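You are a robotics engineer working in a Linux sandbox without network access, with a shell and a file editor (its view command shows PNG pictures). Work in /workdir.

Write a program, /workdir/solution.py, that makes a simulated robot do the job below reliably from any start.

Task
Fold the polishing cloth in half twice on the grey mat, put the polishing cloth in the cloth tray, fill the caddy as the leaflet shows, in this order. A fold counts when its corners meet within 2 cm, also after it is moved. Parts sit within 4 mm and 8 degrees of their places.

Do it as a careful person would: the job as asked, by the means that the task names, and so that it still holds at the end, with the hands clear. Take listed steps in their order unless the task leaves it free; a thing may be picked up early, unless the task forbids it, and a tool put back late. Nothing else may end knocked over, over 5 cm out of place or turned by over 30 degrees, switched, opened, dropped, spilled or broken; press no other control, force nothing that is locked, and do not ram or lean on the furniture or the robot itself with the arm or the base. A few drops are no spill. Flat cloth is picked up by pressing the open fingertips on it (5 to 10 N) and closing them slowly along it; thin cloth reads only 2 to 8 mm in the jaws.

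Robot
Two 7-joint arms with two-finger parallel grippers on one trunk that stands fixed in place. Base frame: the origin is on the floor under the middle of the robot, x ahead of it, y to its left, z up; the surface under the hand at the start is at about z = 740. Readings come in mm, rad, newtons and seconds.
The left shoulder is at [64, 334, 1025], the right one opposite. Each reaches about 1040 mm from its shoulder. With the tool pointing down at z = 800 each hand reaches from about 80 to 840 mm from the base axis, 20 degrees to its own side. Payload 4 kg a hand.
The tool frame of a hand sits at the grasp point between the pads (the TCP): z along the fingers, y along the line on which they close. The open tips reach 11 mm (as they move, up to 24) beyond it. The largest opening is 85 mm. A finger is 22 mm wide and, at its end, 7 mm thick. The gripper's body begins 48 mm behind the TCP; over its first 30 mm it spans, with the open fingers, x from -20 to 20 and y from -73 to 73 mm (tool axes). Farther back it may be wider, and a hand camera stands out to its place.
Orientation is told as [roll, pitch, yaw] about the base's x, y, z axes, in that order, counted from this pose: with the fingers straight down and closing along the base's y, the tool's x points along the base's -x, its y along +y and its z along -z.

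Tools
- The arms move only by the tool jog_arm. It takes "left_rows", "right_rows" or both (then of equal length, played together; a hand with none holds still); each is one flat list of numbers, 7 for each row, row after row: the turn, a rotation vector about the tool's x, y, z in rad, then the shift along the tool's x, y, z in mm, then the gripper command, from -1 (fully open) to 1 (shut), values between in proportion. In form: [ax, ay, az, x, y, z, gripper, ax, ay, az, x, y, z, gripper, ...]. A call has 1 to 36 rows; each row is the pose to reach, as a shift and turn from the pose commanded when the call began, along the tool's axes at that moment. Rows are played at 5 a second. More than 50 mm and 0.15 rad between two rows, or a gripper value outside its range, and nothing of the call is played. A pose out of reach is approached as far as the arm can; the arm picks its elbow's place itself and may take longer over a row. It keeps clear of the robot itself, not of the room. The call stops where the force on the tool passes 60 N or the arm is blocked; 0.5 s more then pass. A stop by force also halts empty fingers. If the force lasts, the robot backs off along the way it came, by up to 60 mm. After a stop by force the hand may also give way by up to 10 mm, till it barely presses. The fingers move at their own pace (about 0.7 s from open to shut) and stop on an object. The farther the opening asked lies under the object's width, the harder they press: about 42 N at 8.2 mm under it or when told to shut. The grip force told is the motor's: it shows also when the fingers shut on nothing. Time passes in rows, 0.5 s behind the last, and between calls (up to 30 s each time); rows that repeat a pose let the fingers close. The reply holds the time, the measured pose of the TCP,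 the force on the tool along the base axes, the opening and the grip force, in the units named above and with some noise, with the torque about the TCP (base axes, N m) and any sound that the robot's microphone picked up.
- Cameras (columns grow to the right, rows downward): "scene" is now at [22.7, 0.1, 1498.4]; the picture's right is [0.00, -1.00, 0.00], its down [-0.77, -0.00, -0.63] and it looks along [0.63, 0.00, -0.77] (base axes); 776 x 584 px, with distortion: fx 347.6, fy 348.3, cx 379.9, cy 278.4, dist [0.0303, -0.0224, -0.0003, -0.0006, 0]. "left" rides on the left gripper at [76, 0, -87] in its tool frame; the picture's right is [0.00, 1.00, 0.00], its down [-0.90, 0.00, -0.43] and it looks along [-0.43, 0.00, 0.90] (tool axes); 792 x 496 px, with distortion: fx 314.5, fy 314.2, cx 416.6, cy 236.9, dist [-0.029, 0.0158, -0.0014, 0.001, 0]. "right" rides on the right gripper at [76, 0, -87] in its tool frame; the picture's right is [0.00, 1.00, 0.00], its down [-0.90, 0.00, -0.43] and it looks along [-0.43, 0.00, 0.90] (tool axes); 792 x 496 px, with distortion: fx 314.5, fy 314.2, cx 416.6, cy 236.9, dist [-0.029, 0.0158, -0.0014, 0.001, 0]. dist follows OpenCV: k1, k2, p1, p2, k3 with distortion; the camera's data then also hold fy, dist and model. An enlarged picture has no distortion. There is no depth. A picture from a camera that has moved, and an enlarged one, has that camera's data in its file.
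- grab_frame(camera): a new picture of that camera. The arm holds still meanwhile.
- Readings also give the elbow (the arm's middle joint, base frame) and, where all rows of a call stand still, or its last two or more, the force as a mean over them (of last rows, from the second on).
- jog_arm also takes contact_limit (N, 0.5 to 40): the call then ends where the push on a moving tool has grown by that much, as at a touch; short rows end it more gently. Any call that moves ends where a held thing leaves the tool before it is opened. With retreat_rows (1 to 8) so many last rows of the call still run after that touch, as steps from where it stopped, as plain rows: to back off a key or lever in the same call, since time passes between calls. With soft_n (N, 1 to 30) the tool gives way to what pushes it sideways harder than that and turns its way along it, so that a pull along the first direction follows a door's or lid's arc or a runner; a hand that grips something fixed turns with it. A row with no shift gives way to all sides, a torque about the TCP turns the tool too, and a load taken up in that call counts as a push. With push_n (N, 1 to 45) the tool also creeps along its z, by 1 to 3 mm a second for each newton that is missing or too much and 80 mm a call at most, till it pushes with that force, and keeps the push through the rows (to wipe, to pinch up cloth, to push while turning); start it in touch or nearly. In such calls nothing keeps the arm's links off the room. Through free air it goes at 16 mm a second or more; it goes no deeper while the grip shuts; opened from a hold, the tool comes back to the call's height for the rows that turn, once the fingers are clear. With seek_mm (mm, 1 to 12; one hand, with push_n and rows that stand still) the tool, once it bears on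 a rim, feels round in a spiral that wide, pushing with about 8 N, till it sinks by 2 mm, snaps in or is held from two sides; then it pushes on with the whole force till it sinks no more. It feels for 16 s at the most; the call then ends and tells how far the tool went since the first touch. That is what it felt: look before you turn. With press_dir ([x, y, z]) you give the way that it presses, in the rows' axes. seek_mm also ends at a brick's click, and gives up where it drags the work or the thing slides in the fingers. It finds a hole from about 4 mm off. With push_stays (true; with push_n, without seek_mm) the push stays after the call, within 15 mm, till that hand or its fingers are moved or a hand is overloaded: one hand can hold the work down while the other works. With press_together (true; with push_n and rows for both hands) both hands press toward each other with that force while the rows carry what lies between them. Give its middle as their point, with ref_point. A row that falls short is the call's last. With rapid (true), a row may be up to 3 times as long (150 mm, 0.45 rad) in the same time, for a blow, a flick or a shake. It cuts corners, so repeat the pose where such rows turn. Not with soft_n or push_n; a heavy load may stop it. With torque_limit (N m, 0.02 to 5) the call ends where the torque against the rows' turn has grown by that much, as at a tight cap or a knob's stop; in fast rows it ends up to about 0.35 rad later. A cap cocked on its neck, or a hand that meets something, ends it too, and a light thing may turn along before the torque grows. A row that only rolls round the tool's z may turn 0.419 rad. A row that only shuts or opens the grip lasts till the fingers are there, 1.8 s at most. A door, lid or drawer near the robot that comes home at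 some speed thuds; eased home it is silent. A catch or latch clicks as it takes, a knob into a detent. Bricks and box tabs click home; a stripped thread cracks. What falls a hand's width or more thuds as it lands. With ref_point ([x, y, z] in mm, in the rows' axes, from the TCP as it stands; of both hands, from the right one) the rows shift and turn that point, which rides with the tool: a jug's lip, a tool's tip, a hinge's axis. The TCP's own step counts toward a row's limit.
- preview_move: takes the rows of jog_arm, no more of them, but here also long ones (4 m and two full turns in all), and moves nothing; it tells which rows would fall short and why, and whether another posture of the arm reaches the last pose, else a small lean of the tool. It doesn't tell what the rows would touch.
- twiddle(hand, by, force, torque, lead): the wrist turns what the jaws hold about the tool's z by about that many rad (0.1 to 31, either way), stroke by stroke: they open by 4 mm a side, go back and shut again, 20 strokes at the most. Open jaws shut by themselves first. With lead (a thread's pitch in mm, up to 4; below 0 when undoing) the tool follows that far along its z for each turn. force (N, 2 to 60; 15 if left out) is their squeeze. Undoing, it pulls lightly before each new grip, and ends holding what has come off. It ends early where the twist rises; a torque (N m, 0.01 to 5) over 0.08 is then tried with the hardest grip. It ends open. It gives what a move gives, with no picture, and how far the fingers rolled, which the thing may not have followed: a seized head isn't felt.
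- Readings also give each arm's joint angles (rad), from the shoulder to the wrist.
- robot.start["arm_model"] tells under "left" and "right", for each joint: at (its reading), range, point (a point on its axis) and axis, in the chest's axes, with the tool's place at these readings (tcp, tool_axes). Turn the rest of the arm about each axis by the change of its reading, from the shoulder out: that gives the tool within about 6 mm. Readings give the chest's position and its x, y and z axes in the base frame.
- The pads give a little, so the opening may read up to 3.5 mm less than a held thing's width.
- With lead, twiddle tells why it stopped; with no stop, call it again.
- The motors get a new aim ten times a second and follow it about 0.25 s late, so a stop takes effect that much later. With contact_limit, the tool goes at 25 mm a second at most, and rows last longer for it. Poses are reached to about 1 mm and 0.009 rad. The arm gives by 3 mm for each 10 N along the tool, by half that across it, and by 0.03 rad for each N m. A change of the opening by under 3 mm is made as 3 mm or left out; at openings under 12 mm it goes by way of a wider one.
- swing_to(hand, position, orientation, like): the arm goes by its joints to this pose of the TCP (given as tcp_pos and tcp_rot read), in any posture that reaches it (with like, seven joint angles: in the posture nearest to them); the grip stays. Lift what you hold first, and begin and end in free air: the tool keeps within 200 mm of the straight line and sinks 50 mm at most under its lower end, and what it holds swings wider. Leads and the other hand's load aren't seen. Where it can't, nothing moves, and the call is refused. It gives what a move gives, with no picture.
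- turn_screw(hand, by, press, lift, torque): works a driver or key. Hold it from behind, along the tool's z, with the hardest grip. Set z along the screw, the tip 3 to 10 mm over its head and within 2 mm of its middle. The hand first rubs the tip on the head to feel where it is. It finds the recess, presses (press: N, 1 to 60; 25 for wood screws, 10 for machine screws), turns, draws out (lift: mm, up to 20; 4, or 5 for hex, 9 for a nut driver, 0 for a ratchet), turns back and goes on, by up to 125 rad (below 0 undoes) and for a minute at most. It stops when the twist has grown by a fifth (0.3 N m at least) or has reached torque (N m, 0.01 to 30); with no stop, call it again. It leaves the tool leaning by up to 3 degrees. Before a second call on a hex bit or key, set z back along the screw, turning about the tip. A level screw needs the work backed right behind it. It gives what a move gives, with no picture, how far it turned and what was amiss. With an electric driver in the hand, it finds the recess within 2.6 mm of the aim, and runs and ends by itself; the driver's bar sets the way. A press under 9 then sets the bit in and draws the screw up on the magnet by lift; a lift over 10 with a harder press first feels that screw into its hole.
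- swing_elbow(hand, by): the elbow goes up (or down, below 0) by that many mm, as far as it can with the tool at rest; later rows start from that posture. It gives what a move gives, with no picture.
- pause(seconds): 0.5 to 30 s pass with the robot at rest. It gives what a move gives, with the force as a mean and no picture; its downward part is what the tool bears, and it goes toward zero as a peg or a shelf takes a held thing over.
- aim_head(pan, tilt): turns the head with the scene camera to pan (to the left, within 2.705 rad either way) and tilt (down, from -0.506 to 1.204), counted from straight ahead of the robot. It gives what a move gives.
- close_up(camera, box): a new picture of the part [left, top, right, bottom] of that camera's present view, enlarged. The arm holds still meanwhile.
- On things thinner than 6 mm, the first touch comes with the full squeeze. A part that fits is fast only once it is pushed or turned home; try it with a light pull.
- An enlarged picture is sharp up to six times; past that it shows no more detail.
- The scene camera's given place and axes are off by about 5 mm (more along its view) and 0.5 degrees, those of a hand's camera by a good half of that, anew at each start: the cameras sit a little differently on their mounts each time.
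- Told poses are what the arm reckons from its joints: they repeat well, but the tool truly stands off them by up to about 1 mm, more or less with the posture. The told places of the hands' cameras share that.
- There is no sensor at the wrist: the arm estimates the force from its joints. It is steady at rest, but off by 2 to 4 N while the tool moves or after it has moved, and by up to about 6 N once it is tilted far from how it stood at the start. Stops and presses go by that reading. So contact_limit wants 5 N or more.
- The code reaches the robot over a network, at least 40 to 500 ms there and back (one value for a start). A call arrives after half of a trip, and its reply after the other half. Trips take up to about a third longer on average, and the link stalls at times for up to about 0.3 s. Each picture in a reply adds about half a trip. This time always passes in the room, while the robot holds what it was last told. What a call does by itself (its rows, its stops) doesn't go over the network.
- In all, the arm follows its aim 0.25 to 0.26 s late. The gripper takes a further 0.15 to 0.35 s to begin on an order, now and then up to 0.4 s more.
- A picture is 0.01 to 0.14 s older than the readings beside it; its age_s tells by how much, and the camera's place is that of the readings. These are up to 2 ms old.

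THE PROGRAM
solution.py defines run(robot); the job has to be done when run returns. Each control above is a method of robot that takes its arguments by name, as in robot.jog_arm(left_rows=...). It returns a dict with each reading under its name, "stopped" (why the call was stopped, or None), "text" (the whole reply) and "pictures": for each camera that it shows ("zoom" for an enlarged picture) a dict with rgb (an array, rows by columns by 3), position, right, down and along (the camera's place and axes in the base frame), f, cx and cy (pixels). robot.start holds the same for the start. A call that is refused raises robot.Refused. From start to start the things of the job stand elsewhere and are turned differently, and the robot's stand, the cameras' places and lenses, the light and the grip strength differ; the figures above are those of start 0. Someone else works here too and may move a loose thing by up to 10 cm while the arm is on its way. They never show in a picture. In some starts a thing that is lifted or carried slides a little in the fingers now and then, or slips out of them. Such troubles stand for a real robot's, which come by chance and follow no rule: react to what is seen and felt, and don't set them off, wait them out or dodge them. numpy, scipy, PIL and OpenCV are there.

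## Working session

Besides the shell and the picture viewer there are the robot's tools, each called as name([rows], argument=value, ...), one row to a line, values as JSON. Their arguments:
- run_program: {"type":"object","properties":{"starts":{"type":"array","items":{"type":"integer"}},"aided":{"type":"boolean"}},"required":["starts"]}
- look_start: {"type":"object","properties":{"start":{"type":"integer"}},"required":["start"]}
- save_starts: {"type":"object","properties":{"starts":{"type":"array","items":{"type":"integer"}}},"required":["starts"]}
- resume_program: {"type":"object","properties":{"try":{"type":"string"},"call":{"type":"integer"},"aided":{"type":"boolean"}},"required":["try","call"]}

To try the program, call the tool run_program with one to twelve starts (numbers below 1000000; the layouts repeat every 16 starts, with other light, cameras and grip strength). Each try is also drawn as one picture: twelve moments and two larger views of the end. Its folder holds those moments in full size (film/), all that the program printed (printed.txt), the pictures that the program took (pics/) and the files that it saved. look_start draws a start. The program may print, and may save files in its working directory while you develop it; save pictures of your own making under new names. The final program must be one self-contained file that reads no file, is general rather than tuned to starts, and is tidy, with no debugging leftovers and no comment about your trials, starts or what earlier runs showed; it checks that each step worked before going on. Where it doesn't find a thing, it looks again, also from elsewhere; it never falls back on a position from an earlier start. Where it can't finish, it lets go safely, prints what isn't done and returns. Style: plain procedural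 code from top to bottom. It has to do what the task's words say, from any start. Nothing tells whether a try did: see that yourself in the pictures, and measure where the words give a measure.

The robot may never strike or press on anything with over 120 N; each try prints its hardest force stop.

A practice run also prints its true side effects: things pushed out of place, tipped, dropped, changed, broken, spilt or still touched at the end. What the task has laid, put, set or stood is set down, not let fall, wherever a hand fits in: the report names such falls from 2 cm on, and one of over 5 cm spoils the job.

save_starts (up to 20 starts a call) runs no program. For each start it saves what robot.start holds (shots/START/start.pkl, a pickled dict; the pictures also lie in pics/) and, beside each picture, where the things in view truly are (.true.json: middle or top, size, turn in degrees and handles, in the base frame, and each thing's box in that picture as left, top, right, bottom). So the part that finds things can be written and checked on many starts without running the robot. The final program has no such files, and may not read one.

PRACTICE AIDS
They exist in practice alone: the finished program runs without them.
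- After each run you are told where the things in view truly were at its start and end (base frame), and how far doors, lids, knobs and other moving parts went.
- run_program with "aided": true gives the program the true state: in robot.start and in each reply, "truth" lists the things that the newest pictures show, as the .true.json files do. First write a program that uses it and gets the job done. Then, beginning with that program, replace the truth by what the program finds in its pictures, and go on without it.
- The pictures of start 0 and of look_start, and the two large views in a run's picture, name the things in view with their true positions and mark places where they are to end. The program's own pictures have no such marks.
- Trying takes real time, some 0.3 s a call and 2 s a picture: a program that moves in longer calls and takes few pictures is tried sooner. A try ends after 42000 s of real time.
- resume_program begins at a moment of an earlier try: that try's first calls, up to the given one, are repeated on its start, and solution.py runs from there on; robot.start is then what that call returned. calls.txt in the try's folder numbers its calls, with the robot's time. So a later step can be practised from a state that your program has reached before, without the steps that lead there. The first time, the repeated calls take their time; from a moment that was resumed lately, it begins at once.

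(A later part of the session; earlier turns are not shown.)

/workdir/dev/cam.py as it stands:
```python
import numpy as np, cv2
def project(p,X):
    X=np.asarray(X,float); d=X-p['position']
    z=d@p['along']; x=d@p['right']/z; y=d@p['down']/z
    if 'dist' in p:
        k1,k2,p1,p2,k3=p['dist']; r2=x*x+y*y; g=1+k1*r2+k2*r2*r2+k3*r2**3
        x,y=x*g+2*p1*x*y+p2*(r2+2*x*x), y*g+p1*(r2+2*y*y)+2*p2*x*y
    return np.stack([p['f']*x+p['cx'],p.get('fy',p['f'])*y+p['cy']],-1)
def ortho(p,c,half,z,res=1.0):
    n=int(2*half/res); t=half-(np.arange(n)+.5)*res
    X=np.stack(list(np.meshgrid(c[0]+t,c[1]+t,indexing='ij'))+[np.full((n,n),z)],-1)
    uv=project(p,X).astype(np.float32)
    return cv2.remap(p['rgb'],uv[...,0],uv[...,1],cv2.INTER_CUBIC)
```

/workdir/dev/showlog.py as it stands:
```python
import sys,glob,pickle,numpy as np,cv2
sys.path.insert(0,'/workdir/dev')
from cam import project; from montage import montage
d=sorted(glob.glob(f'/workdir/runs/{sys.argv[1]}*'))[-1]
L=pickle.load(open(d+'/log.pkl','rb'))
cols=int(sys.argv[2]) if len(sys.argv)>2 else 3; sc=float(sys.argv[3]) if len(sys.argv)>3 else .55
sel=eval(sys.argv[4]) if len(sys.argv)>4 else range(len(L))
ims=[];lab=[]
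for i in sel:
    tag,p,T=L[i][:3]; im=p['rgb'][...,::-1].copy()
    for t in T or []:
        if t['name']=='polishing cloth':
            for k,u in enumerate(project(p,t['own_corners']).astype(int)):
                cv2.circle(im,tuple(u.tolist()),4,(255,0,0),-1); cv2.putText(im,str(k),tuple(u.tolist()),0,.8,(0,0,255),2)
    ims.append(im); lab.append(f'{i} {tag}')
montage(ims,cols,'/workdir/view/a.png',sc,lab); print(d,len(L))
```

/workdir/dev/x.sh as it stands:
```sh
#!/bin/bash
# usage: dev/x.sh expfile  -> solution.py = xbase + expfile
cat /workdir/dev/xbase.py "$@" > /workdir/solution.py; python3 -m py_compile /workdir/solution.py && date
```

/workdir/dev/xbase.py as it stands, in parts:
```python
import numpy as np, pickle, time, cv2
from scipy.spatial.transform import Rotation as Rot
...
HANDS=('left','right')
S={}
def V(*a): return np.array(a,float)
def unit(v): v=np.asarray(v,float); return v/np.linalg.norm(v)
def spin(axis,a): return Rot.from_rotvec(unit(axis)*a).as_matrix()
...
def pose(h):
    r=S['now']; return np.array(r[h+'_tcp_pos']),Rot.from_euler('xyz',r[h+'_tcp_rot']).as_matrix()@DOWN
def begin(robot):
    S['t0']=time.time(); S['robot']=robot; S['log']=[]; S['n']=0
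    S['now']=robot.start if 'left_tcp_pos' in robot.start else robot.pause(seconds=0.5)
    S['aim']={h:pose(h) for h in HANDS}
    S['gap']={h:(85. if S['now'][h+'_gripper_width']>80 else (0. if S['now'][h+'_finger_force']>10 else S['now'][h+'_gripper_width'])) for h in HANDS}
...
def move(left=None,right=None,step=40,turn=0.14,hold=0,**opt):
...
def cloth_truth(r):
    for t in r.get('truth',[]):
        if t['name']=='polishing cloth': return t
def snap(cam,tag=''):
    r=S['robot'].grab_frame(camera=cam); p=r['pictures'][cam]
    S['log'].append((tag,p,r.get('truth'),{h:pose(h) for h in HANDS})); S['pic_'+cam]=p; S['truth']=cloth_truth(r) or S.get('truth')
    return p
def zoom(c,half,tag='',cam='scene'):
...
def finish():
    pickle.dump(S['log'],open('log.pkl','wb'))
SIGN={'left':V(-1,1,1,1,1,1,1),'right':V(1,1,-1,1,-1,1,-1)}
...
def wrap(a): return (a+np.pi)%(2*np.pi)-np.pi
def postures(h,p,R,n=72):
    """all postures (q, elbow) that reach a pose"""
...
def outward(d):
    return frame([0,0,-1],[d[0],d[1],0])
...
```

run_program(starts=[5,4], aided=true)

```text
start 5: the program ran to its end; ended at 63 s after 21 calls; force stops 0; side effects: none; picture: runs/004_start5/film.png
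truly, at the start (base frame, mm): polishing cloth middle [625.0, -4.0, 758.0], its own corners [[704.0, 17.0, 750.0], [672.0, -60.0, 741.0], [512.0, -16.0, 741.0], [623.0, 120.0, 741.0]], 24% lying open; grey mat top [748.0, -35.0, 740.0], turned -90.0 degrees; tray top [618.0, 300.0, 744.0], turned -90.0 degrees; four-hole caddy middle [684.0, -239.0, 754.0], turned -132.0 degrees; cleaner bottle middle [594.0, -427.0, 796.0], turned -114.0 degrees; dust blower middle [781.0, -407.0, 804.0], turned -48.0 degrees; swab tube middle [467.0, -383.0, 782.0], turned 51.0 degrees; lens brush middle [528.0, -268.0, 748.0], turned 121.0 degrees; cloth tray middle [618.0, 300.0, 751.0], turned -90.0 degrees
truly, at the end (base frame, mm): polishing cloth middle [537.0, -6.0, 751.0], its own corners [[510.0, 163.0, 743.0], [488.0, -121.0, 744.0], [508.0, -178.0, 741.0], [515.0, 107.0, 780.0]], 35% lying open; grey mat top [748.0, -35.0, 740.0], turned -90.0 degrees; tray top [618.0, 300.0, 744.0], turned -90.0 degrees; four-hole caddy middle [684.0, -239.0, 754.0], turned -132.0 degrees; cleaner bottle middle [594.0, -427.0, 796.0], turned -114.0 degrees; dust blower middle [781.0, -407.0, 804.0], turned -48.0 degrees; swab tube middle [467.0, -383.0, 782.0], turned 51.0 degrees; lens brush middle [528.0, -268.0, 748.0], turned 121.0 degrees; cloth tray middle [618.0, 300.0, 751.0], turned -90.0 degrees; caddy leaflet middle [913.0, -127.0, 873.0], turned -94.0 degrees; scrap tray middle [688.0, 530.0, 754.0], turned -90.0 degrees
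0.8 260] swing | r p[529.7, -14.3, 900.2] F[0.5, 0.2, 1.2] w85.2 g0.0 e[361, -260, 1311] 
     q [ 0.24  0.82 -0.71  1.26  0.53  1.24  2.29] [0.25, 0.834, -0.691, 1.251, 0.522, 1.232, 2.3]
[42.4 282] move | r p[529.5, -14.0, 774.6] F[0.2, 0.5, 1.6] w36.4 g0.1 e[399, -241, 1258] 
[43.9 306] move | r p[529.8, -14.1, 765.6] F[-0.5, 0.9, 1.3] w36.4 g0.1 e[402, -240, 1253] STOP stopped in row 1 (right hand): the force on the tool changed by as muc 
[48.0 374] move | r p[530.5, -11.3, 765.9] F[-1.1, 1.6, 6.5] w2.4 g21.2 e[401, -239, 1254] 
[50.5 415] move | l p[624.7, 101.6, 966.8] F[-0.5, -2.8, -0.1] w2.0 g21.5 e[367, 281, 1308] | r p[531.6, -12.5, 962.0] F[0.0, 0.1, -0.5] w2.4 g21.7 e[346, -260, 1325] 
    lift corners [[707, 7, 746], [669, -56, 741], [511, -26, 933], [634, 111, 932]] 0.23 954.0
[53.7 462] move | l p[566.0, 124.8, 1032.3] F[-0.7, -2.6, 0.9] w2.0 g21.5 e[316, 316, 1359] | r p[520.4, -59.1, 1025.3] F[-0.1, 0.1, 0.2] w2.4 g22.2 e[450, -326, 1184] ['right hand out of reach, approached as far as the arm can: row 9 (row 9: joint 6, 7 at its end (1 is at the shoulder); short by 5.0 mm and 0.07 rad)']
    hang corners [[567, 159, 761], [542, -52, 742], [524, -84, 998], [572, 130, 992]] 0.23 1020.0
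[56.7 503] move | l p[452.5, 156.4, 1080.6] F[3.1, -5.7, -2.0] w2.0 g21.8 e[204, 351, 1420] | r p[452.2, -116.6, 1080.5] F[1.6, 3.2, 1.0] w2.4 g22.2 e[391, -405, 1274] 
    hang corners [[470, 166, 807], [429, -109, 796], [456, -142, 1054], [452, 156, 1039]] 0.13 1071.0
[59.0 538] move | l p[543.8, 155.6, 966.3] F[-1.5, -4.1, 1.1] w2.0 g21.1 e[306, 343, 1366] | r p[536.6, -117.1, 972.5] F[-1.0, 2.1, 1.0] w2.4 g22.0 e[464, -385, 1130] ['right hand out of reach, approached as far as the arm can: row 6 (row 6: joint 6, 7 at its end (1 is at the shoulder); short by 10.0 mm and 0.0 rad)']
    laid corners [[508, 163, 741], [487, -120, 744], [540, -142, 946], [544, 155, 925]] 0.25 961.0
[61.4 560] move | l p[544.7, 157.9, 965.5] F[-2.5, -2.1, 1.6] w40.5 g0.0 e[306, 342, 1366] | r p[536.7, -117.7, 971.9] F[-1.5, 0.5, 0.3] w40.5 g0.1 e[464, -385, 1129] 
[62.4 563] move | l p[578.7, 167.6, 955.9] F[-0.1, -1.3, 0.1] w40.5 g0.1 e[330, 341, 1348] | r p[538.3, -117.9, 970.9] F[-0.3, -0.7, 0.1] w40.5 g0.0 e[464, -386, 1130] ['right hand out of reach, approached as far as the arm can: row 1 (row 1: joint 6, 7 at its end (1 is at the shoulder); short by 35.0 mm and 0.0 rad)']
    free corners [[510, 163, 743], [488, -121, 744], [508, -178, 741], [515, 107, 780]] 0.35 783.0

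start 4: the program ran to its end; ended at 58 s after 21 calls; force stops 0; side effects: none; picture: runs/004_start4/film.png
truly, at the start (base frame, mm): polishing cloth middle [616.0, -192.0, 761.0], its own corners [[698.0, -164.0, 752.0], [664.0, -240.0, 741.0], [502.0, -212.0, 741.0], [618.0, -86.0, 741.0]], 24% lying open; grey mat top [798.0, -135.0, 740.0], turned -90.0 degrees; tray top [668.0, 200.0, 744.0], turned -90.0 degrees; four-hole caddy middle [624.0, -451.0, 754.0], turned 1.0 degrees; cleaner bottle middle [797.0, -432.0, 796.0], turned -145.0 degrees; dust blower middle [705.0, -439.0, 804.0], turned -94.0 degrees; swab tube middle [510.0, -555.0, 782.0], turned -35.0 degrees; lens brush middle [530.0, -341.0, 748.0], turned 62.0 degrees; cloth tray middle [668.0, 200.0, 751.0], turned -90.0 degrees
truly, at the end (base frame, mm): polishing cloth middle [705.0, -78.0, 750.0], its own corners [[596.0, 0.0, 741.0], [566.0, -173.0, 746.0], [730.0, -227.0, 757.0], [734.0, 55.0, 741.0]], 46% lying open; grey mat top [798.0, -135.0, 740.0], turned -90.0 degrees; tray top [668.0, 200.0, 744.0], turned -90.0 degrees; four-hole caddy middle [624.0, -451.0, 754.0], turned 1.0 degrees; cleaner bottle middle [797.0, -432.0, 796.0], turned -145.0 degrees; dust blower middle [705.0, -439.0, 804.0], turned -94.0 degrees; lens brush middle [530.0, -341.0, 748.0], turned 62.0 degrees; cloth tray middle [668.0, 200.0, 751.0], turned -90.0 degrees; caddy leaflet middle [953.0, -140.0, 873.0], turned -89.0 degrees; scrap tray middle [738.0, 430.0, 754.0], turned -90.0 degrees
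149] 
[28.5 146] swing | r p[518.9, -208.1, 899.6] F[1.1, -1.6, -1.2] w85.2 g0.1 e[248, -116, 1335] 
     q [ 0.87  0.76  1.05  1.63 -0.71  1.18 -2.62] [0.88, 0.728, 1.052, 1.653, -0.679, 1.175, -2.625]
[30.4 165] move | r p[520.0, -208.9, 775.0] F[1.1, -2.5, -1.7] w36.3 g0.1 e[300, -97, 1280] 
[31.8 179] move | r p[520.3, -209.1, 765.7] F[1.3, -0.8, -0.7] w36.3 g0.0 e[305, -97, 1275] STOP stopped in row 1 (right hand): the force on the tool changed by as muc 
[40.6 320] move | r p[520.7, -206.1, 766.5] F[1.1, 1.1, 6.2] w5.3 g4.4 e[304, -97, 1276] 
[43.2 364] move | l p[616.6, -103.5, 927.1] F[0.8, 0.7, 0.1] w1.9 g34.5 e[381, 88, 1150] | r p[519.9, -208.1, 933.4] F[0.9, -1.8, -2.8] w2.8 g34.8 e[235, -128, 1350] ['left hand out of reach, approached as far as the arm can: row 6 (row 6: joint 4 at its end (1 is at the shoulder); short by 10.0 mm and 0.0 rad)']
    lift corners [[681, -136, 741], [665, -238, 742], [508, -211, 928], [629, -90, 893]] 0.23 932.0
[47.2 431] move | l p[562.7, 44.2, 1089.7] F[0.3, -1.1, 0.2] w2.5 g34.7 e[298, 209, 1350] | r p[562.8, -204.0, 1089.7] F[-0.8, 0.5, -1.9] w2.8 g34.7 e[249, -229, 1387] 
    hang corners [[500, -10, 890], [559, -158, 826], [570, -210, 1084], [579, 45, 1053]] 0.13 1095.0
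[49.5 467] move | l p[502.2, 54.0, 1079.7] F[0.5, -6.3, -0.5] w2.5 g34.5 e[242, 234, 1392] | r p[502.6, -213.6, 1079.5] F[0.9, 5.7, -1.0] w2.8 g34.4 e[190, -244, 1416] 
    hang corners [[448, 9, 878], [485, -165, 817], [509, -220, 1074], [518, 43, 1046]] 0.13 1084.0
[53.5 531] move | l p[733.7, 55.6, 843.4] F[1.1, -9.3, -0.6] w2.5 g34.8 e[446, 182, 1102] | r p[742.1, -214.7, 839.1] F[0.3, 9.9, -0.6] w2.8 g34.5 e[431, -231, 1197] ['left hand out of reach, approached as far as the arm can: row 13 (row 13: joint 4 at its end (1 is at the shoulder); short by 10.0 mm and 0.0 rad)']
    laid corners [[589, -1, 741], [566, -173, 746], [749, -221, 833], [749, 44, 810]] 0.37 847.0
[57.0 569] move | l p[732.6, 52.2, 843.3] F[0.8, 0.8, -0.1] w40.3 g0.0 e[446, 180, 1102] | r p[742.0, -210.5, 839.9] F[0.4, -1.6, -0.9] w39.7 g0.1 e[431, -231, 1197] 
[58.1 572] move | l p[732.7, 53.2, 843.2] F[0.7, 0.3, -0.2] w40.3 g0.0 e[445, 179, 1101] | r p[766.1, -240.7, 853.7] F[2.6, -1.5, -0.9] w39.7 g0.1 e[452, -260, 1160] ['left hand out of reach, approached as far as the arm can: row 1 (row 1: joint 4 at its end (1 is at the shoulder); short by 41.0 mm and 0.0 rad)']
    free corners [[596, 0, 741], [566, -173, 746], [730, -227, 757], [734, 55, 741]] 0.46 783.0
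```

```bash
cd /workdir && ls runs && python3 dev/showlog.py '*start5' 4 .5 && cp view/a.png view/b.png && python3 dev/showlog.py '*start4' 4 .5 && python3 -c "
import cv2,numpy as np
cv2.imwrite('view/a.png',np.vstack([cv2.imread('view/b.png'),cv2.imread('view/a.png')]))"
```

```text
002_start0
003_start0
004_start4
004_start5
/workdir/runs/004_start5 7
/workdir/runs/004_start4 7
```

View /workdir/view/a.png

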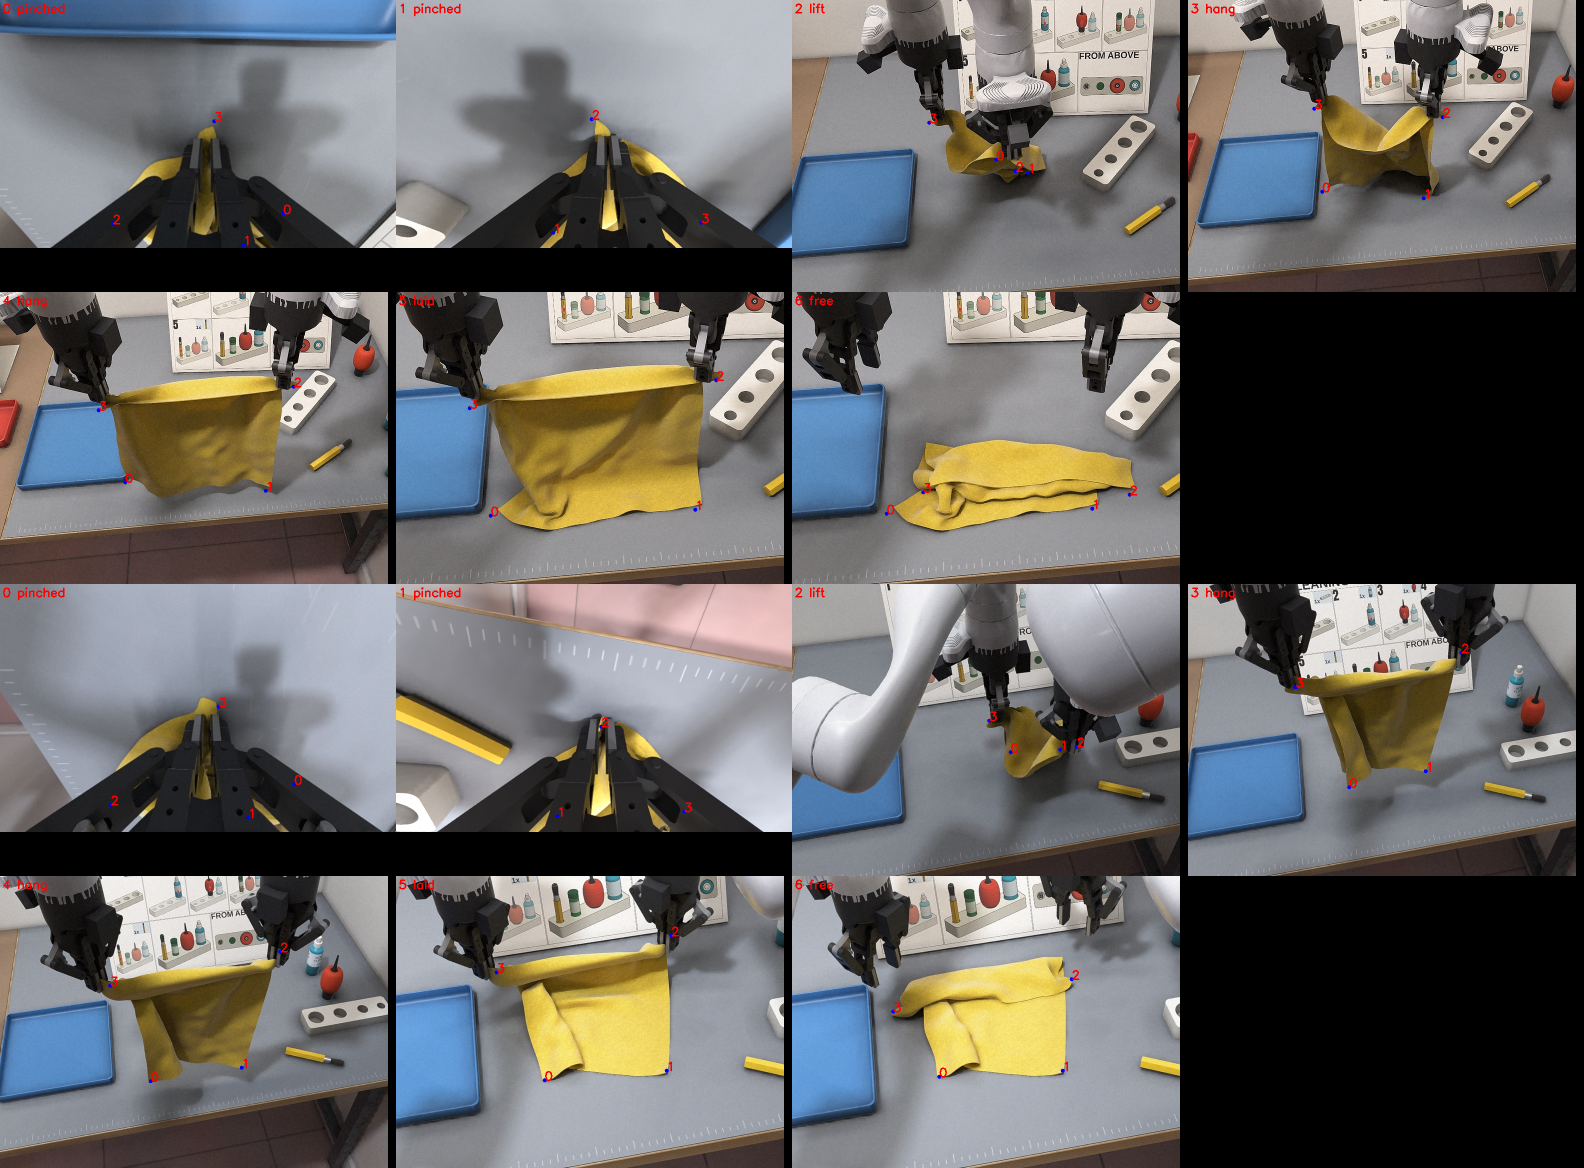

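```bash
cd /workdir && head -9 runs/004_start5/printed.txt | cut -c1-200; cat runs/004_start5/calls.txt | tr '\n' ';'; echo; head -7 runs/004_start4/printed.txt | cut -c1-200
```

```text
[14.4 30] swing | l p[623.5, 101.6, 900.2] F[-1.3, -1.7, 1.6] w85.2 g0.0 e[382, 285, 1292] 
     q [ 0.15  0.88 -0.55  1.07  0.43  1.3  -2.23] [0.159, 0.89, -0.524, 1.049, 0.412, 1.299, -2.21]
[15.9 36] move | l p[622.9, 101.3, 775.0] F[-1.4, -0.5, 0.6] w36.4 g0.0 e[415, 277, 1244] 
[17.4 45] move | l p[623.3, 101.4, 765.3] F[-1.0, -2.5, 2.2] w36.4 g0.6 e[418, 275, 1239] STOP stopped in row 1 (left hand): the force on the tool changed by as much 
[26.1 113] move | l p[623.2, 101.1, 766.2] F[-1.3, -2.0, 6.8] w6.8 g3.2 e[417, 275, 1240] 
[40.8 260] swing | r p[529.7, -14.3, 900.2] F[0.5, 0.2, 1.2] w85.2 g0.0 e[361, -260, 1311] 
     q [ 0.24  0.82 -0.71  1.26  0.53  1.24  2.29] [0.25, 0.834, -0.691, 1.251, 0.522, 1.232, 2.3]
[42.4 282] move | r p[529.5, -14.0, 774.6] F[0.2, 0.5, 1.6] w36.4 g0.1 e[399, -241, 1258] 
[43.9 306] move | r p[529.8, -14.1, 765.6] F[-0.5, 0.9, 1.3] w36.4 g0.1 e[402, -240, 1253] STOP stopped in row 1 (right hand): the force on the tool changed by as muc 
1 14.4 s swing_to;2 15.9 s jog_arm;3 17.4 s jog_arm;4 26.1 s jog_arm;5 26.3 s grab_frame;6 40.8 s swing_to;7 42.4 s jog_arm;8 43.9 s jog_arm;9 48.0 s jog_arm;10 48.2 s grab_frame;11 50.5 s jog_arm;12 50.6 s close_up;13 53.7 s jog_arm;14 53.9 s close_up;15 56.7 s jog_arm;16 57.0 s close_up;17 59.0 s jog_arm;18 59.2 s close_up;19 61.4 s jog_arm;20 62.4 s jog_arm;21 62.5 s close_up;
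[14.3 30] swing | l p[617.7, -103.9, 900.5] F[-0.8, 1.2, 0.1] w85.2 g0.0 e[374, 91, 1170] 
     q [ 0.66  1.23  0.    0.21 -0.    1.71 -2.22] [0.665, 1.216, 0.042, 0.227, -0.038, 1.698, -2.204]
[15.7 36] move | l p[617.9, -103.9, 774.9] F[1.0, 0.8, 1.5] w36.0 g0.0 e[378, 85, 1152] 
[17.2 45] move | l p[617.8, -104.2, 763.9] F[-0.8, 0.1, 0.4] w36.0 g0.7 e[379, 84, 1146] STOP stopped in row 1 (left hand): the force on the tool changed by as much 
[26.0 119] move | l p[617.5, -105.1, 765.1] F[-0.8, 1.4, 7.3] w5.6 g4.2 e[379, 85, 1149] 
[28.5 146] swing | r p[518.9, -208.1, 899.6] F[1.1, -1.6, -1.2] w85.2 g0.1 e[248, -116, 1335] 
     q [ 0.87  0.76  1.05  1.63 -0.71  1.18 -2.62] [0.88, 0.728, 1.052, 1.653, -0.679, 1.175, -2.625]
```

```bash
cd /workdir
python3 - <<'EOF'
import re
s=open('/workdir/dev/xbase.py').read()
s=s.replace("import numpy as np, pickle, time, cv2","import numpy as np, pickle, time, cv2, os, re\nsay=print\ndef print(*a):\n    with open('out.txt','a') as f: f.write(' '.join(str(x) for x in a)+'\\n')")
s+='''
def variant():
    m=re.search(r'start(\\d+)',os.getcwd())
    return int(m.group(1))//16 if m else None
def at(G,R,g=None): return (np.asarray(G,float)-20*R[:,2],R,g)
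def tilted(R,d,a): return spin(np.cross([0,0,-1],[d[0],d[1],0]),a)@R if a else R
def roll_to(h,R):
    """waypoint rotations that take the tool to R without passing joint 7's end"""
    R0=S['aim'][h][1]; q7=S['now'][h+'_joint angles'][6]*SIGN[h][6]
    x=R0.T@R[:,0]; a=np.arctan2(x[1],x[0]); a=wrap(q7+a)-q7
    return [R0@spin([0,0,1],a/2),R0@spin([0,0,1],a)]
def corners(tag,c,half=200):
    zoom(c,half,tag); return np.array(S['truth']['own_corners'])
'''
open('/workdir/dev/xbase.py','w').write(s)
EOF
cat > dev/e3.py <<'EOF'
VAR=[dict(o=8,g=28,n=4,o2=12,g2=50,o3=18,g3=64,t=0),
     dict(o=12,g=28,n=4,o2=18,g2=36,o3=22,g3=44,t=0),
     dict(o=12,g=36,n=1,o2=12,g2=30,o3=18,g3=40,t=.5),
     dict(o=16,g=36,n=4,o2=18,g2=64,o3=25,g3=76,t=.5),
     dict(o=8,g=44,n=4,o2=15,g2=44,o3=15,g3=56,t=.5),
     dict(o=12,g=50,n=1,o2=15,g2=56,o3=20,g3=50,t=0)]
def tip_len(g): return np.interp(g,[0,20,36,50,64,76,85],[24.5,24.3,23.3,21.5,18.7,15,11])
def pinch2(spots,g,n,thick=0):
    hs=list(spots); z=lambda w: 740+thick+tip_len(w)-1.5
    move(**{h:[(V(*spots[h][0][:2],800),spots[h][1],g),(V(*spots[h][0][:2],z(g)+8),),(V(*spots[h][0][:2],z(g)),)] for h in hs},hold=1)
    move(**{h:[(V(*spots[h][0][:2],z(w)),None,w) for w in np.linspace(g,0,n+1)[1:]] for h in hs},hold=3)
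def run(robot):
    begin(robot)
    k=variant(); say('variant',k,os.getcwd())
    if k is None: k=int(robot.start['pictures']['scene']['f']*10)
    P=VAR[k%len(VAR)]; say(P); print(P)
    try: chain(robot,P)
    finally: finish()
def chain(robot,P):
    T=cloth_truth(robot.start); K=np.array(T['own_corners'])
    dl,dr=V(0,-1,0),unit([1,-.15,0])
    RL,RR=outward(-dl),outward(dr)
    a,b=roll_to('left',RL),roll_to('right',RR)
    move(left=[(V(470,130,1000),a[0]),(V(560,130,950),a[1])],right=[(V(480,-250,1000),b[0]),(V(500,-120,950),b[1])],turn=.149)
    pinch2({'left':(K[3]+P['o']*dl,RL),'right':(K[2]+P['o']*dr,RR)},P['g'],P['n'],1)
    snap('left','pinch'); snap('right','pinch')
    yc=15; w=150-.7*P['o']-4; x0=430
    RL,RR=[tilted(outward([0,1]),[1,0],.35)]*2
    def both(pts,w,t,**kw):
        R=tilted(outward([0,1]),[1,0],t)
        move(left=[at([x,yc+w,z],R) for x,z in pts],right=[at([x,yc-w,z],R) for x,z in pts],**kw)
    both([(560,900)],100,.2); both([(480,1070)],125,.35); both([(x0-10,1070)],w,.35,hold=2)
    corners('hang',[x0,yc,930],230)
    both([(x0,1030),(x0+90,950),(x0+220,850),(x0+300,775)],w,.5,step=30)
    K=corners('laid',[x0+150,yc,750],220)
    o=.7*P['o']; tl,tr=K[0]+[o,0,0],K[1]+[o,0,0]; yc=(tl[1]+tr[1])/2
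    def fold(al,ar,bl,br,Rs,H=110):
        fr=[(.15,.45),(.35,.9),(.5,1),(.7,.85),(.88,.4),(1,0)]
        pt=lambda a,b,f,h:(a+(b-a)*f)*[1,1,0]+[0,0,b[2]+H*h]
        move(left=[at(pt(al,bl,f,h),Rs(f)[0]) for f,h in fr],right=[at(pt(ar,br,f,h),Rs(f)[1]) for f,h in fr],step=30,hold=1)
    G=lambda h:pose(h)[0]+20*pose(h)[1][:,2]
    fold(G('left'),G('right'),V(tl[0],yc+w,753),V(tr[0],yc-w,753),lambda f:[tilted(outward([0,1]),[1,0],.5+(P['t']-.5)*f)]*2)
    corners('fold1 held',[x0+100,yc,750],200)
    def release():
        move(left=(None,None,20),right=(None,None,20),hold=2)
        move(**{h:(pose(h)[0]-50*pose(h)[1][:,2],) for h in HANDS})
    release()
    move(left=(V(x0+20,200,930),outward([1,0])),right=(V(x0+150,-200,930),outward([1,-.4])))
    K=corners('fold1',[x0+90,yc,750],170)
    near=(K[1]+K[2])/2; far=near+[146,0,0]; tn=(K[0]+K[3])/2; tf=tn+[146,0,0]
    dl,dr=unit([1,1,0]),unit([-1,1,0])
    RL,RR=outward([1,1]),outward([1,-1])
    RL=outward([-1,-1]); o=P['o2']
    move(left=[(V(x0-20,50,900),outward([0.3,-1])),(near+o*dl+[0,0,100],RL)],right=[(V(x0+170,-170,880),RR),(far+o*dr+[0,0,100],)])
    pinch2({'left':(near+o*dl,RL),'right':(far+o*dr,RR)},P['g2'],P['n'],0)
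    snap('left','pinch2'); snap('right','pinch2')
    e=.7*o
    fold(G('left'),G('right'),V(tn[0]+e,tn[1]-e,758),V(tf[0]-e,tf[1]-e,758),lambda f:[tilted(outward([-1,-1+f*.9]),[0,-1],.25*f),tilted(outward([1,-1+2*f]),[1,1],.2*f)])
    corners('fold2 held',[x0+90,yc+60,750],150)
    release()
    move(left=(V(x0,260,900),outward([-.3,-1])),right=(V(x0+150,-100,900),outward([1,1])))
    K=corners('fold2',[x0+90,yc+70,750],130)
EOF
dev/x.sh dev/e3.py
```

```text
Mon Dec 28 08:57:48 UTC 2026
```

run_program(starts=[5,21,37,53,69,85], aided=true)

```text
start 5: the program ran to its end; ended at 62 s after 28 calls; force stops 0; side effects: none; picture: runs/005_start5/film.png
truly, at the start (base frame, mm): polishing cloth middle [625.0, -4.0, 758.0], its own corners [[704.0, 17.0, 750.0], [672.0, -60.0, 741.0], [512.0, -16.0, 741.0], [623.0, 120.0, 741.0]], 24% lying open; grey mat top [748.0, -35.0, 740.0], turned -90.0 degrees; tray top [618.0, 300.0, 744.0], turned -90.0 degrees; four-hole caddy middle [684.0, -239.0, 754.0], turned -132.0 degrees; cleaner bottle middle [594.0, -427.0, 796.0], turned -114.0 degrees; dust blower middle [781.0, -407.0, 804.0], turned -48.0 degrees; swab tube middle [467.0, -383.0, 782.0], turned 51.0 degrees; lens brush middle [528.0, -268.0, 748.0], turned 121.0 degrees; cloth tray middle [618.0, 300.0, 751.0], turned -90.0 degrees
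truly, at the end (base frame, mm): polishing cloth middle [624.0, -4.0, 757.0], its own corners [[704.0, 17.0, 749.0], [672.0, -60.0, 741.0], [506.0, -24.0, 742.0], [628.0, 122.0, 741.0]], 25% lying open; grey mat top [748.0, -35.0, 740.0], turned -90.0 degrees; four-hole caddy middle [684.0, -239.0, 754.0], turned -132.0 degrees; cleaner bottle middle [594.0, -427.0, 796.0], turned -114.0 degrees; dust blower middle [781.0, -407.0, 804.0], turned -48.0 degrees; swab tube middle [467.0, -383.0, 782.0], turned 51.0 degrees; lens brush middle [528.0, -268.0, 748.0], turned 121.0 degrees; cloth tray middle [618.0, 300.0, 751.0], turned -90.0 degrees; caddy leaflet middle [913.0, -127.0, 873.0], turned -94.0 degrees; scrap tray middle [688.0, 530.0, 754.0], turned -90.0 degrees
variant 0 /workdir/runs/005_start5
{'o': 8, 'g': 28, 'n': 4, 'o2': 12, 'g2': 50, 'o3': 18, 'g3': 64, 't': 0}

start 21: the program ran to its end; ended at 57 s after 28 calls; force stops 0; side effects: none; picture: runs/005_start21/film.png
truly, at the start (base frame, mm): polishing cloth middle [625.0, -4.0, 758.0], its own corners [[704.0, 17.0, 750.0], [672.0, -60.0, 741.0], [512.0, -16.0, 741.0], [623.0, 120.0, 741.0]], 24% lying open; grey mat top [748.0, -35.0, 740.0], turned -90.0 degrees; tray top [618.0, 300.0, 744.0], turned -90.0 degrees; four-hole caddy middle [684.0, -239.0, 754.0], turned -132.0 degrees; cleaner bottle middle [594.0, -427.0, 796.0], turned -114.0 degrees; dust blower middle [781.0, -407.0, 804.0], turned -48.0 degrees; swab tube middle [467.0, -383.0, 782.0], turned 51.0 degrees; lens brush middle [528.0, -268.0, 748.0], turned 121.0 degrees; cloth tray middle [618.0, 300.0, 751.0], turned -90.0 degrees
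truly, at the end (base frame, mm): polishing cloth middle [625.0, -4.0, 757.0], its own corners [[704.0, 16.0, 749.0], [673.0, -60.0, 742.0], [513.0, -23.0, 755.0], [628.0, 122.0, 741.0]], 24% lying open; grey mat top [748.0, -35.0, 740.0], turned -90.0 degrees; four-hole caddy middle [684.0, -239.0, 754.0], turned -132.0 degrees; cleaner bottle middle [594.0, -427.0, 796.0], turned -114.0 degrees; dust blower middle [781.0, -407.0, 804.0], turned -48.0 degrees; swab tube middle [467.0, -383.0, 782.0], turned 51.0 degrees; lens brush middle [528.0, -268.0, 748.0], turned 121.0 degrees; cloth tray middle [618.0, 300.0, 751.0], turned -90.0 degrees; caddy leaflet middle [913.0, -127.0, 873.0], turned -94.0 degrees; scrap tray middle [688.0, 530.0, 754.0], turned -90.0 degrees
variant 1 /workdir/runs/005_start21
{'o': 12, 'g': 28, 'n': 4, 'o2': 18, 'g2': 36, 'o3': 22, 'g3': 44, 't': 0}

start 37: the program ran to its end; ended at 55 s after 28 calls; force stops 0; side effects: none; picture: runs/005_start37/film.png
truly, at the start (base frame, mm): polishing cloth middle [625.0, -4.0, 758.0], its own corners [[704.0, 17.0, 750.0], [672.0, -60.0, 741.0], [512.0, -16.0, 741.0], [623.0, 120.0, 741.0]], 24% lying open; grey mat top [748.0, -35.0, 740.0], turned -90.0 degrees; tray top [618.0, 300.0, 744.0], turned -90.0 degrees; four-hole caddy middle [684.0, -239.0, 754.0], turned -132.0 degrees; cleaner bottle middle [594.0, -427.0, 796.0], turned -114.0 degrees; dust blower middle [781.0, -407.0, 804.0], turned -48.0 degrees; swab tube middle [467.0, -383.0, 782.0], turned 51.0 degrees; lens brush middle [528.0, -268.0, 748.0], turned 121.0 degrees; cloth tray middle [618.0, 300.0, 751.0], turned -90.0 degrees
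truly, at the end (base frame, mm): polishing cloth middle [582.0, 108.0, 750.0], its own corners [[510.0, 181.0, 741.0], [623.0, 19.0, 746.0], [520.0, 180.0, 769.0], [510.0, 155.0, 746.0]], 24% lying open; grey mat top [748.0, -35.0, 740.0], turned -90.0 degrees; four-hole caddy middle [684.0, -239.0, 754.0], turned -132.0 degrees; cleaner bottle middle [594.0, -427.0, 796.0], turned -114.0 degrees; dust blower middle [781.0, -407.0, 804.0], turned -48.0 degrees; swab tube middle [467.0, -383.0, 782.0], turned 51.0 degrees; lens brush middle [528.0, -268.0, 748.0], turned 121.0 degrees; cloth tray middle [619.0, 307.0, 751.0], turned -91.0 degrees; caddy leaflet middle [913.0, -127.0, 873.0], turned -94.0 degrees; scrap tray middle [688.0, 530.0, 754.0], turned -90.0 degrees
variant 2 /workdir/runs/005_start37
{'o': 12, 'g': 36, 'n': 1, 'o2': 12, 'g2': 30, 'o3': 18, 'g3': 40, 't': 0.5}

start 53: the program ran to its end; ended at 65 s after 28 calls; force stops 0; side effects: none; picture: runs/005_start53/film.png
truly, at the start (base frame, mm): polishing cloth middle [625.0, -4.0, 758.0], its own corners [[704.0, 17.0, 750.0], [672.0, -60.0, 741.0], [512.0, -16.0, 741.0], [623.0, 120.0, 741.0]], 24% lying open; grey mat top [748.0, -35.0, 740.0], turned -90.0 degrees; tray top [618.0, 300.0, 744.0], turned -90.0 degrees; four-hole caddy middle [684.0, -239.0, 754.0], turned -132.0 degrees; cleaner bottle middle [594.0, -427.0, 796.0], turned -114.0 degrees; dust blower middle [781.0, -407.0, 804.0], turned -48.0 degrees; swab tube middle [467.0, -383.0, 782.0], turned 51.0 degrees; lens brush middle [528.0, -268.0, 748.0], turned 121.0 degrees; cloth tray middle [618.0, 300.0, 751.0], turned -90.0 degrees
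truly, at the end (base frame, mm): polishing cloth middle [581.0, 116.0, 756.0], its own corners [[525.0, 153.0, 741.0], [547.0, 150.0, 773.0], [544.0, 177.0, 769.0], [550.0, 151.0, 741.0]], 19% lying open; grey mat top [748.0, -35.0, 740.0], turned -90.0 degrees; four-hole caddy middle [684.0, -239.0, 754.0], turned -132.0 degrees; cleaner bottle middle [594.0, -427.0, 796.0], turned -114.0 degrees; dust blower middle [781.0, -407.0, 804.0], turned -48.0 degrees; swab tube middle [467.0, -383.0, 782.0], turned 51.0 degrees; lens brush middle [528.0, -268.0, 748.0], turned 121.0 degrees; cloth tray middle [618.0, 300.0, 751.0], turned -90.0 degrees; caddy leaflet middle [913.0, -127.0, 873.0], turned -94.0 degrees; scrap tray middle [688.0, 530.0, 754.0], turned -90.0 degrees
variant 3 /workdir/runs/005_start53
{'o': 16, 'g': 36, 'n': 4, 'o2': 18, 'g2': 64, 'o3': 25, 'g3': 76, 't': 0.5}

start 69: the program ran to its end; ended at 63 s after 28 calls; force stops 0; side effects: none; picture: runs/005_start69/film.png
truly, at the start (base frame, mm): polishing cloth middle [625.0, -4.0, 758.0], its own corners [[704.0, 17.0, 750.0], [672.0, -60.0, 741.0], [512.0, -16.0, 741.0], [623.0, 120.0, 741.0]], 24% lying open; grey mat top [748.0, -35.0, 740.0], turned -90.0 degrees; tray top [618.0, 300.0, 744.0], turned -90.0 degrees; four-hole caddy middle [684.0, -239.0, 754.0], turned -132.0 degrees; cleaner bottle middle [594.0, -427.0, 796.0], turned -114.0 degrees; dust blower middle [781.0, -407.0, 804.0], turned -48.0 degrees; swab tube middle [467.0, -383.0, 782.0], turned 51.0 degrees; lens brush middle [528.0, -268.0, 748.0], turned 121.0 degrees
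truly, at the end (base frame, mm): polishing cloth middle [547.0, 121.0, 747.0], its own corners [[472.0, 176.0, 741.0], [552.0, 66.0, 763.0], [483.0, 158.0, 765.0], [473.0, 174.0, 743.0]], 24% lying open; grey mat top [748.0, -35.0, 740.0], turned -90.0 degrees; four-hole caddy middle [628.0, -246.0, 754.0], turned -131.0 degrees; cleaner bottle middle [594.0, -427.0, 796.0], turned -114.0 degrees; dust blower middle [781.0, -407.0, 804.0], turned -48.0 degrees; swab tube middle [467.0, -383.0, 782.0], turned 51.0 degrees; lens brush middle [528.0, -268.0, 748.0], turned 121.0 degrees; cloth tray middle [618.0, 311.0, 751.0], turned -90.0 degrees; caddy leaflet middle [913.0, -127.0, 873.0], turned -94.0 degrees; scrap tray middle [688.0, 530.0, 754.0], turned -90.0 degrees
variant 4 /workdir/runs/005_start69
{'o': 8, 'g': 44, 'n': 4, 'o2': 15, 'g2': 44, 'o3': 15, 'g3': 56, 't': 0.5}

start 85: the program ran to its end; ended at 53 s after 28 calls; force stops 0; side effects: none; picture: runs/005_start85/film.png
truly, at the start (base frame, mm): polishing cloth middle [625.0, -4.0, 758.0], its own corners [[704.0, 17.0, 750.0], [672.0, -60.0, 741.0], [512.0, -16.0, 741.0], [623.0, 120.0, 741.0]], 24% lying open; grey mat top [748.0, -35.0, 740.0], turned -90.0 degrees; tray top [618.0, 300.0, 744.0], turned -90.0 degrees; four-hole caddy middle [684.0, -239.0, 754.0], turned -132.0 degrees; cleaner bottle middle [594.0, -427.0, 796.0], turned -114.0 degrees; dust blower middle [781.0, -407.0, 804.0], turned -48.0 degrees; swab tube middle [467.0, -383.0, 782.0], turned 51.0 degrees; lens brush middle [528.0, -268.0, 748.0], turned 121.0 degrees; cloth tray middle [618.0, 300.0, 751.0], turned -90.0 degrees
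truly, at the end (base frame, mm): polishing cloth middle [547.0, 65.0, 749.0], its own corners [[490.0, 169.0, 741.0], [478.0, -92.0, 741.0], [484.0, 139.0, 767.0], [469.0, 144.0, 741.0]], 33% lying open; grey mat top [748.0, -35.0, 740.0], turned -90.0 degrees; four-hole caddy middle [691.0, -234.0, 754.0], turned -129.0 degrees; cleaner bottle middle [594.0, -427.0, 796.0], turned -114.0 degrees; dust blower middle [781.0, -407.0, 804.0], turned -48.0 degrees; swab tube middle [467.0, -383.0, 782.0], turned 51.0 degrees; lens brush middle [528.0, -268.0, 748.0], turned 121.0 degrees; cloth tray middle [618.0, 300.0, 751.0], turned -90.0 degrees; caddy leaflet middle [913.0, -127.0, 873.0], turned -94.0 degrees; scrap tray middle [688.0, 530.0, 754.0], turned -90.0 degrees
variant 5 /workdir/runs/005_start85
{'o': 12, 'g': 50, 'n': 1, 'o2': 15, 'g2': 56, 'o3': 20, 'g3': 50, 't': 0}
```

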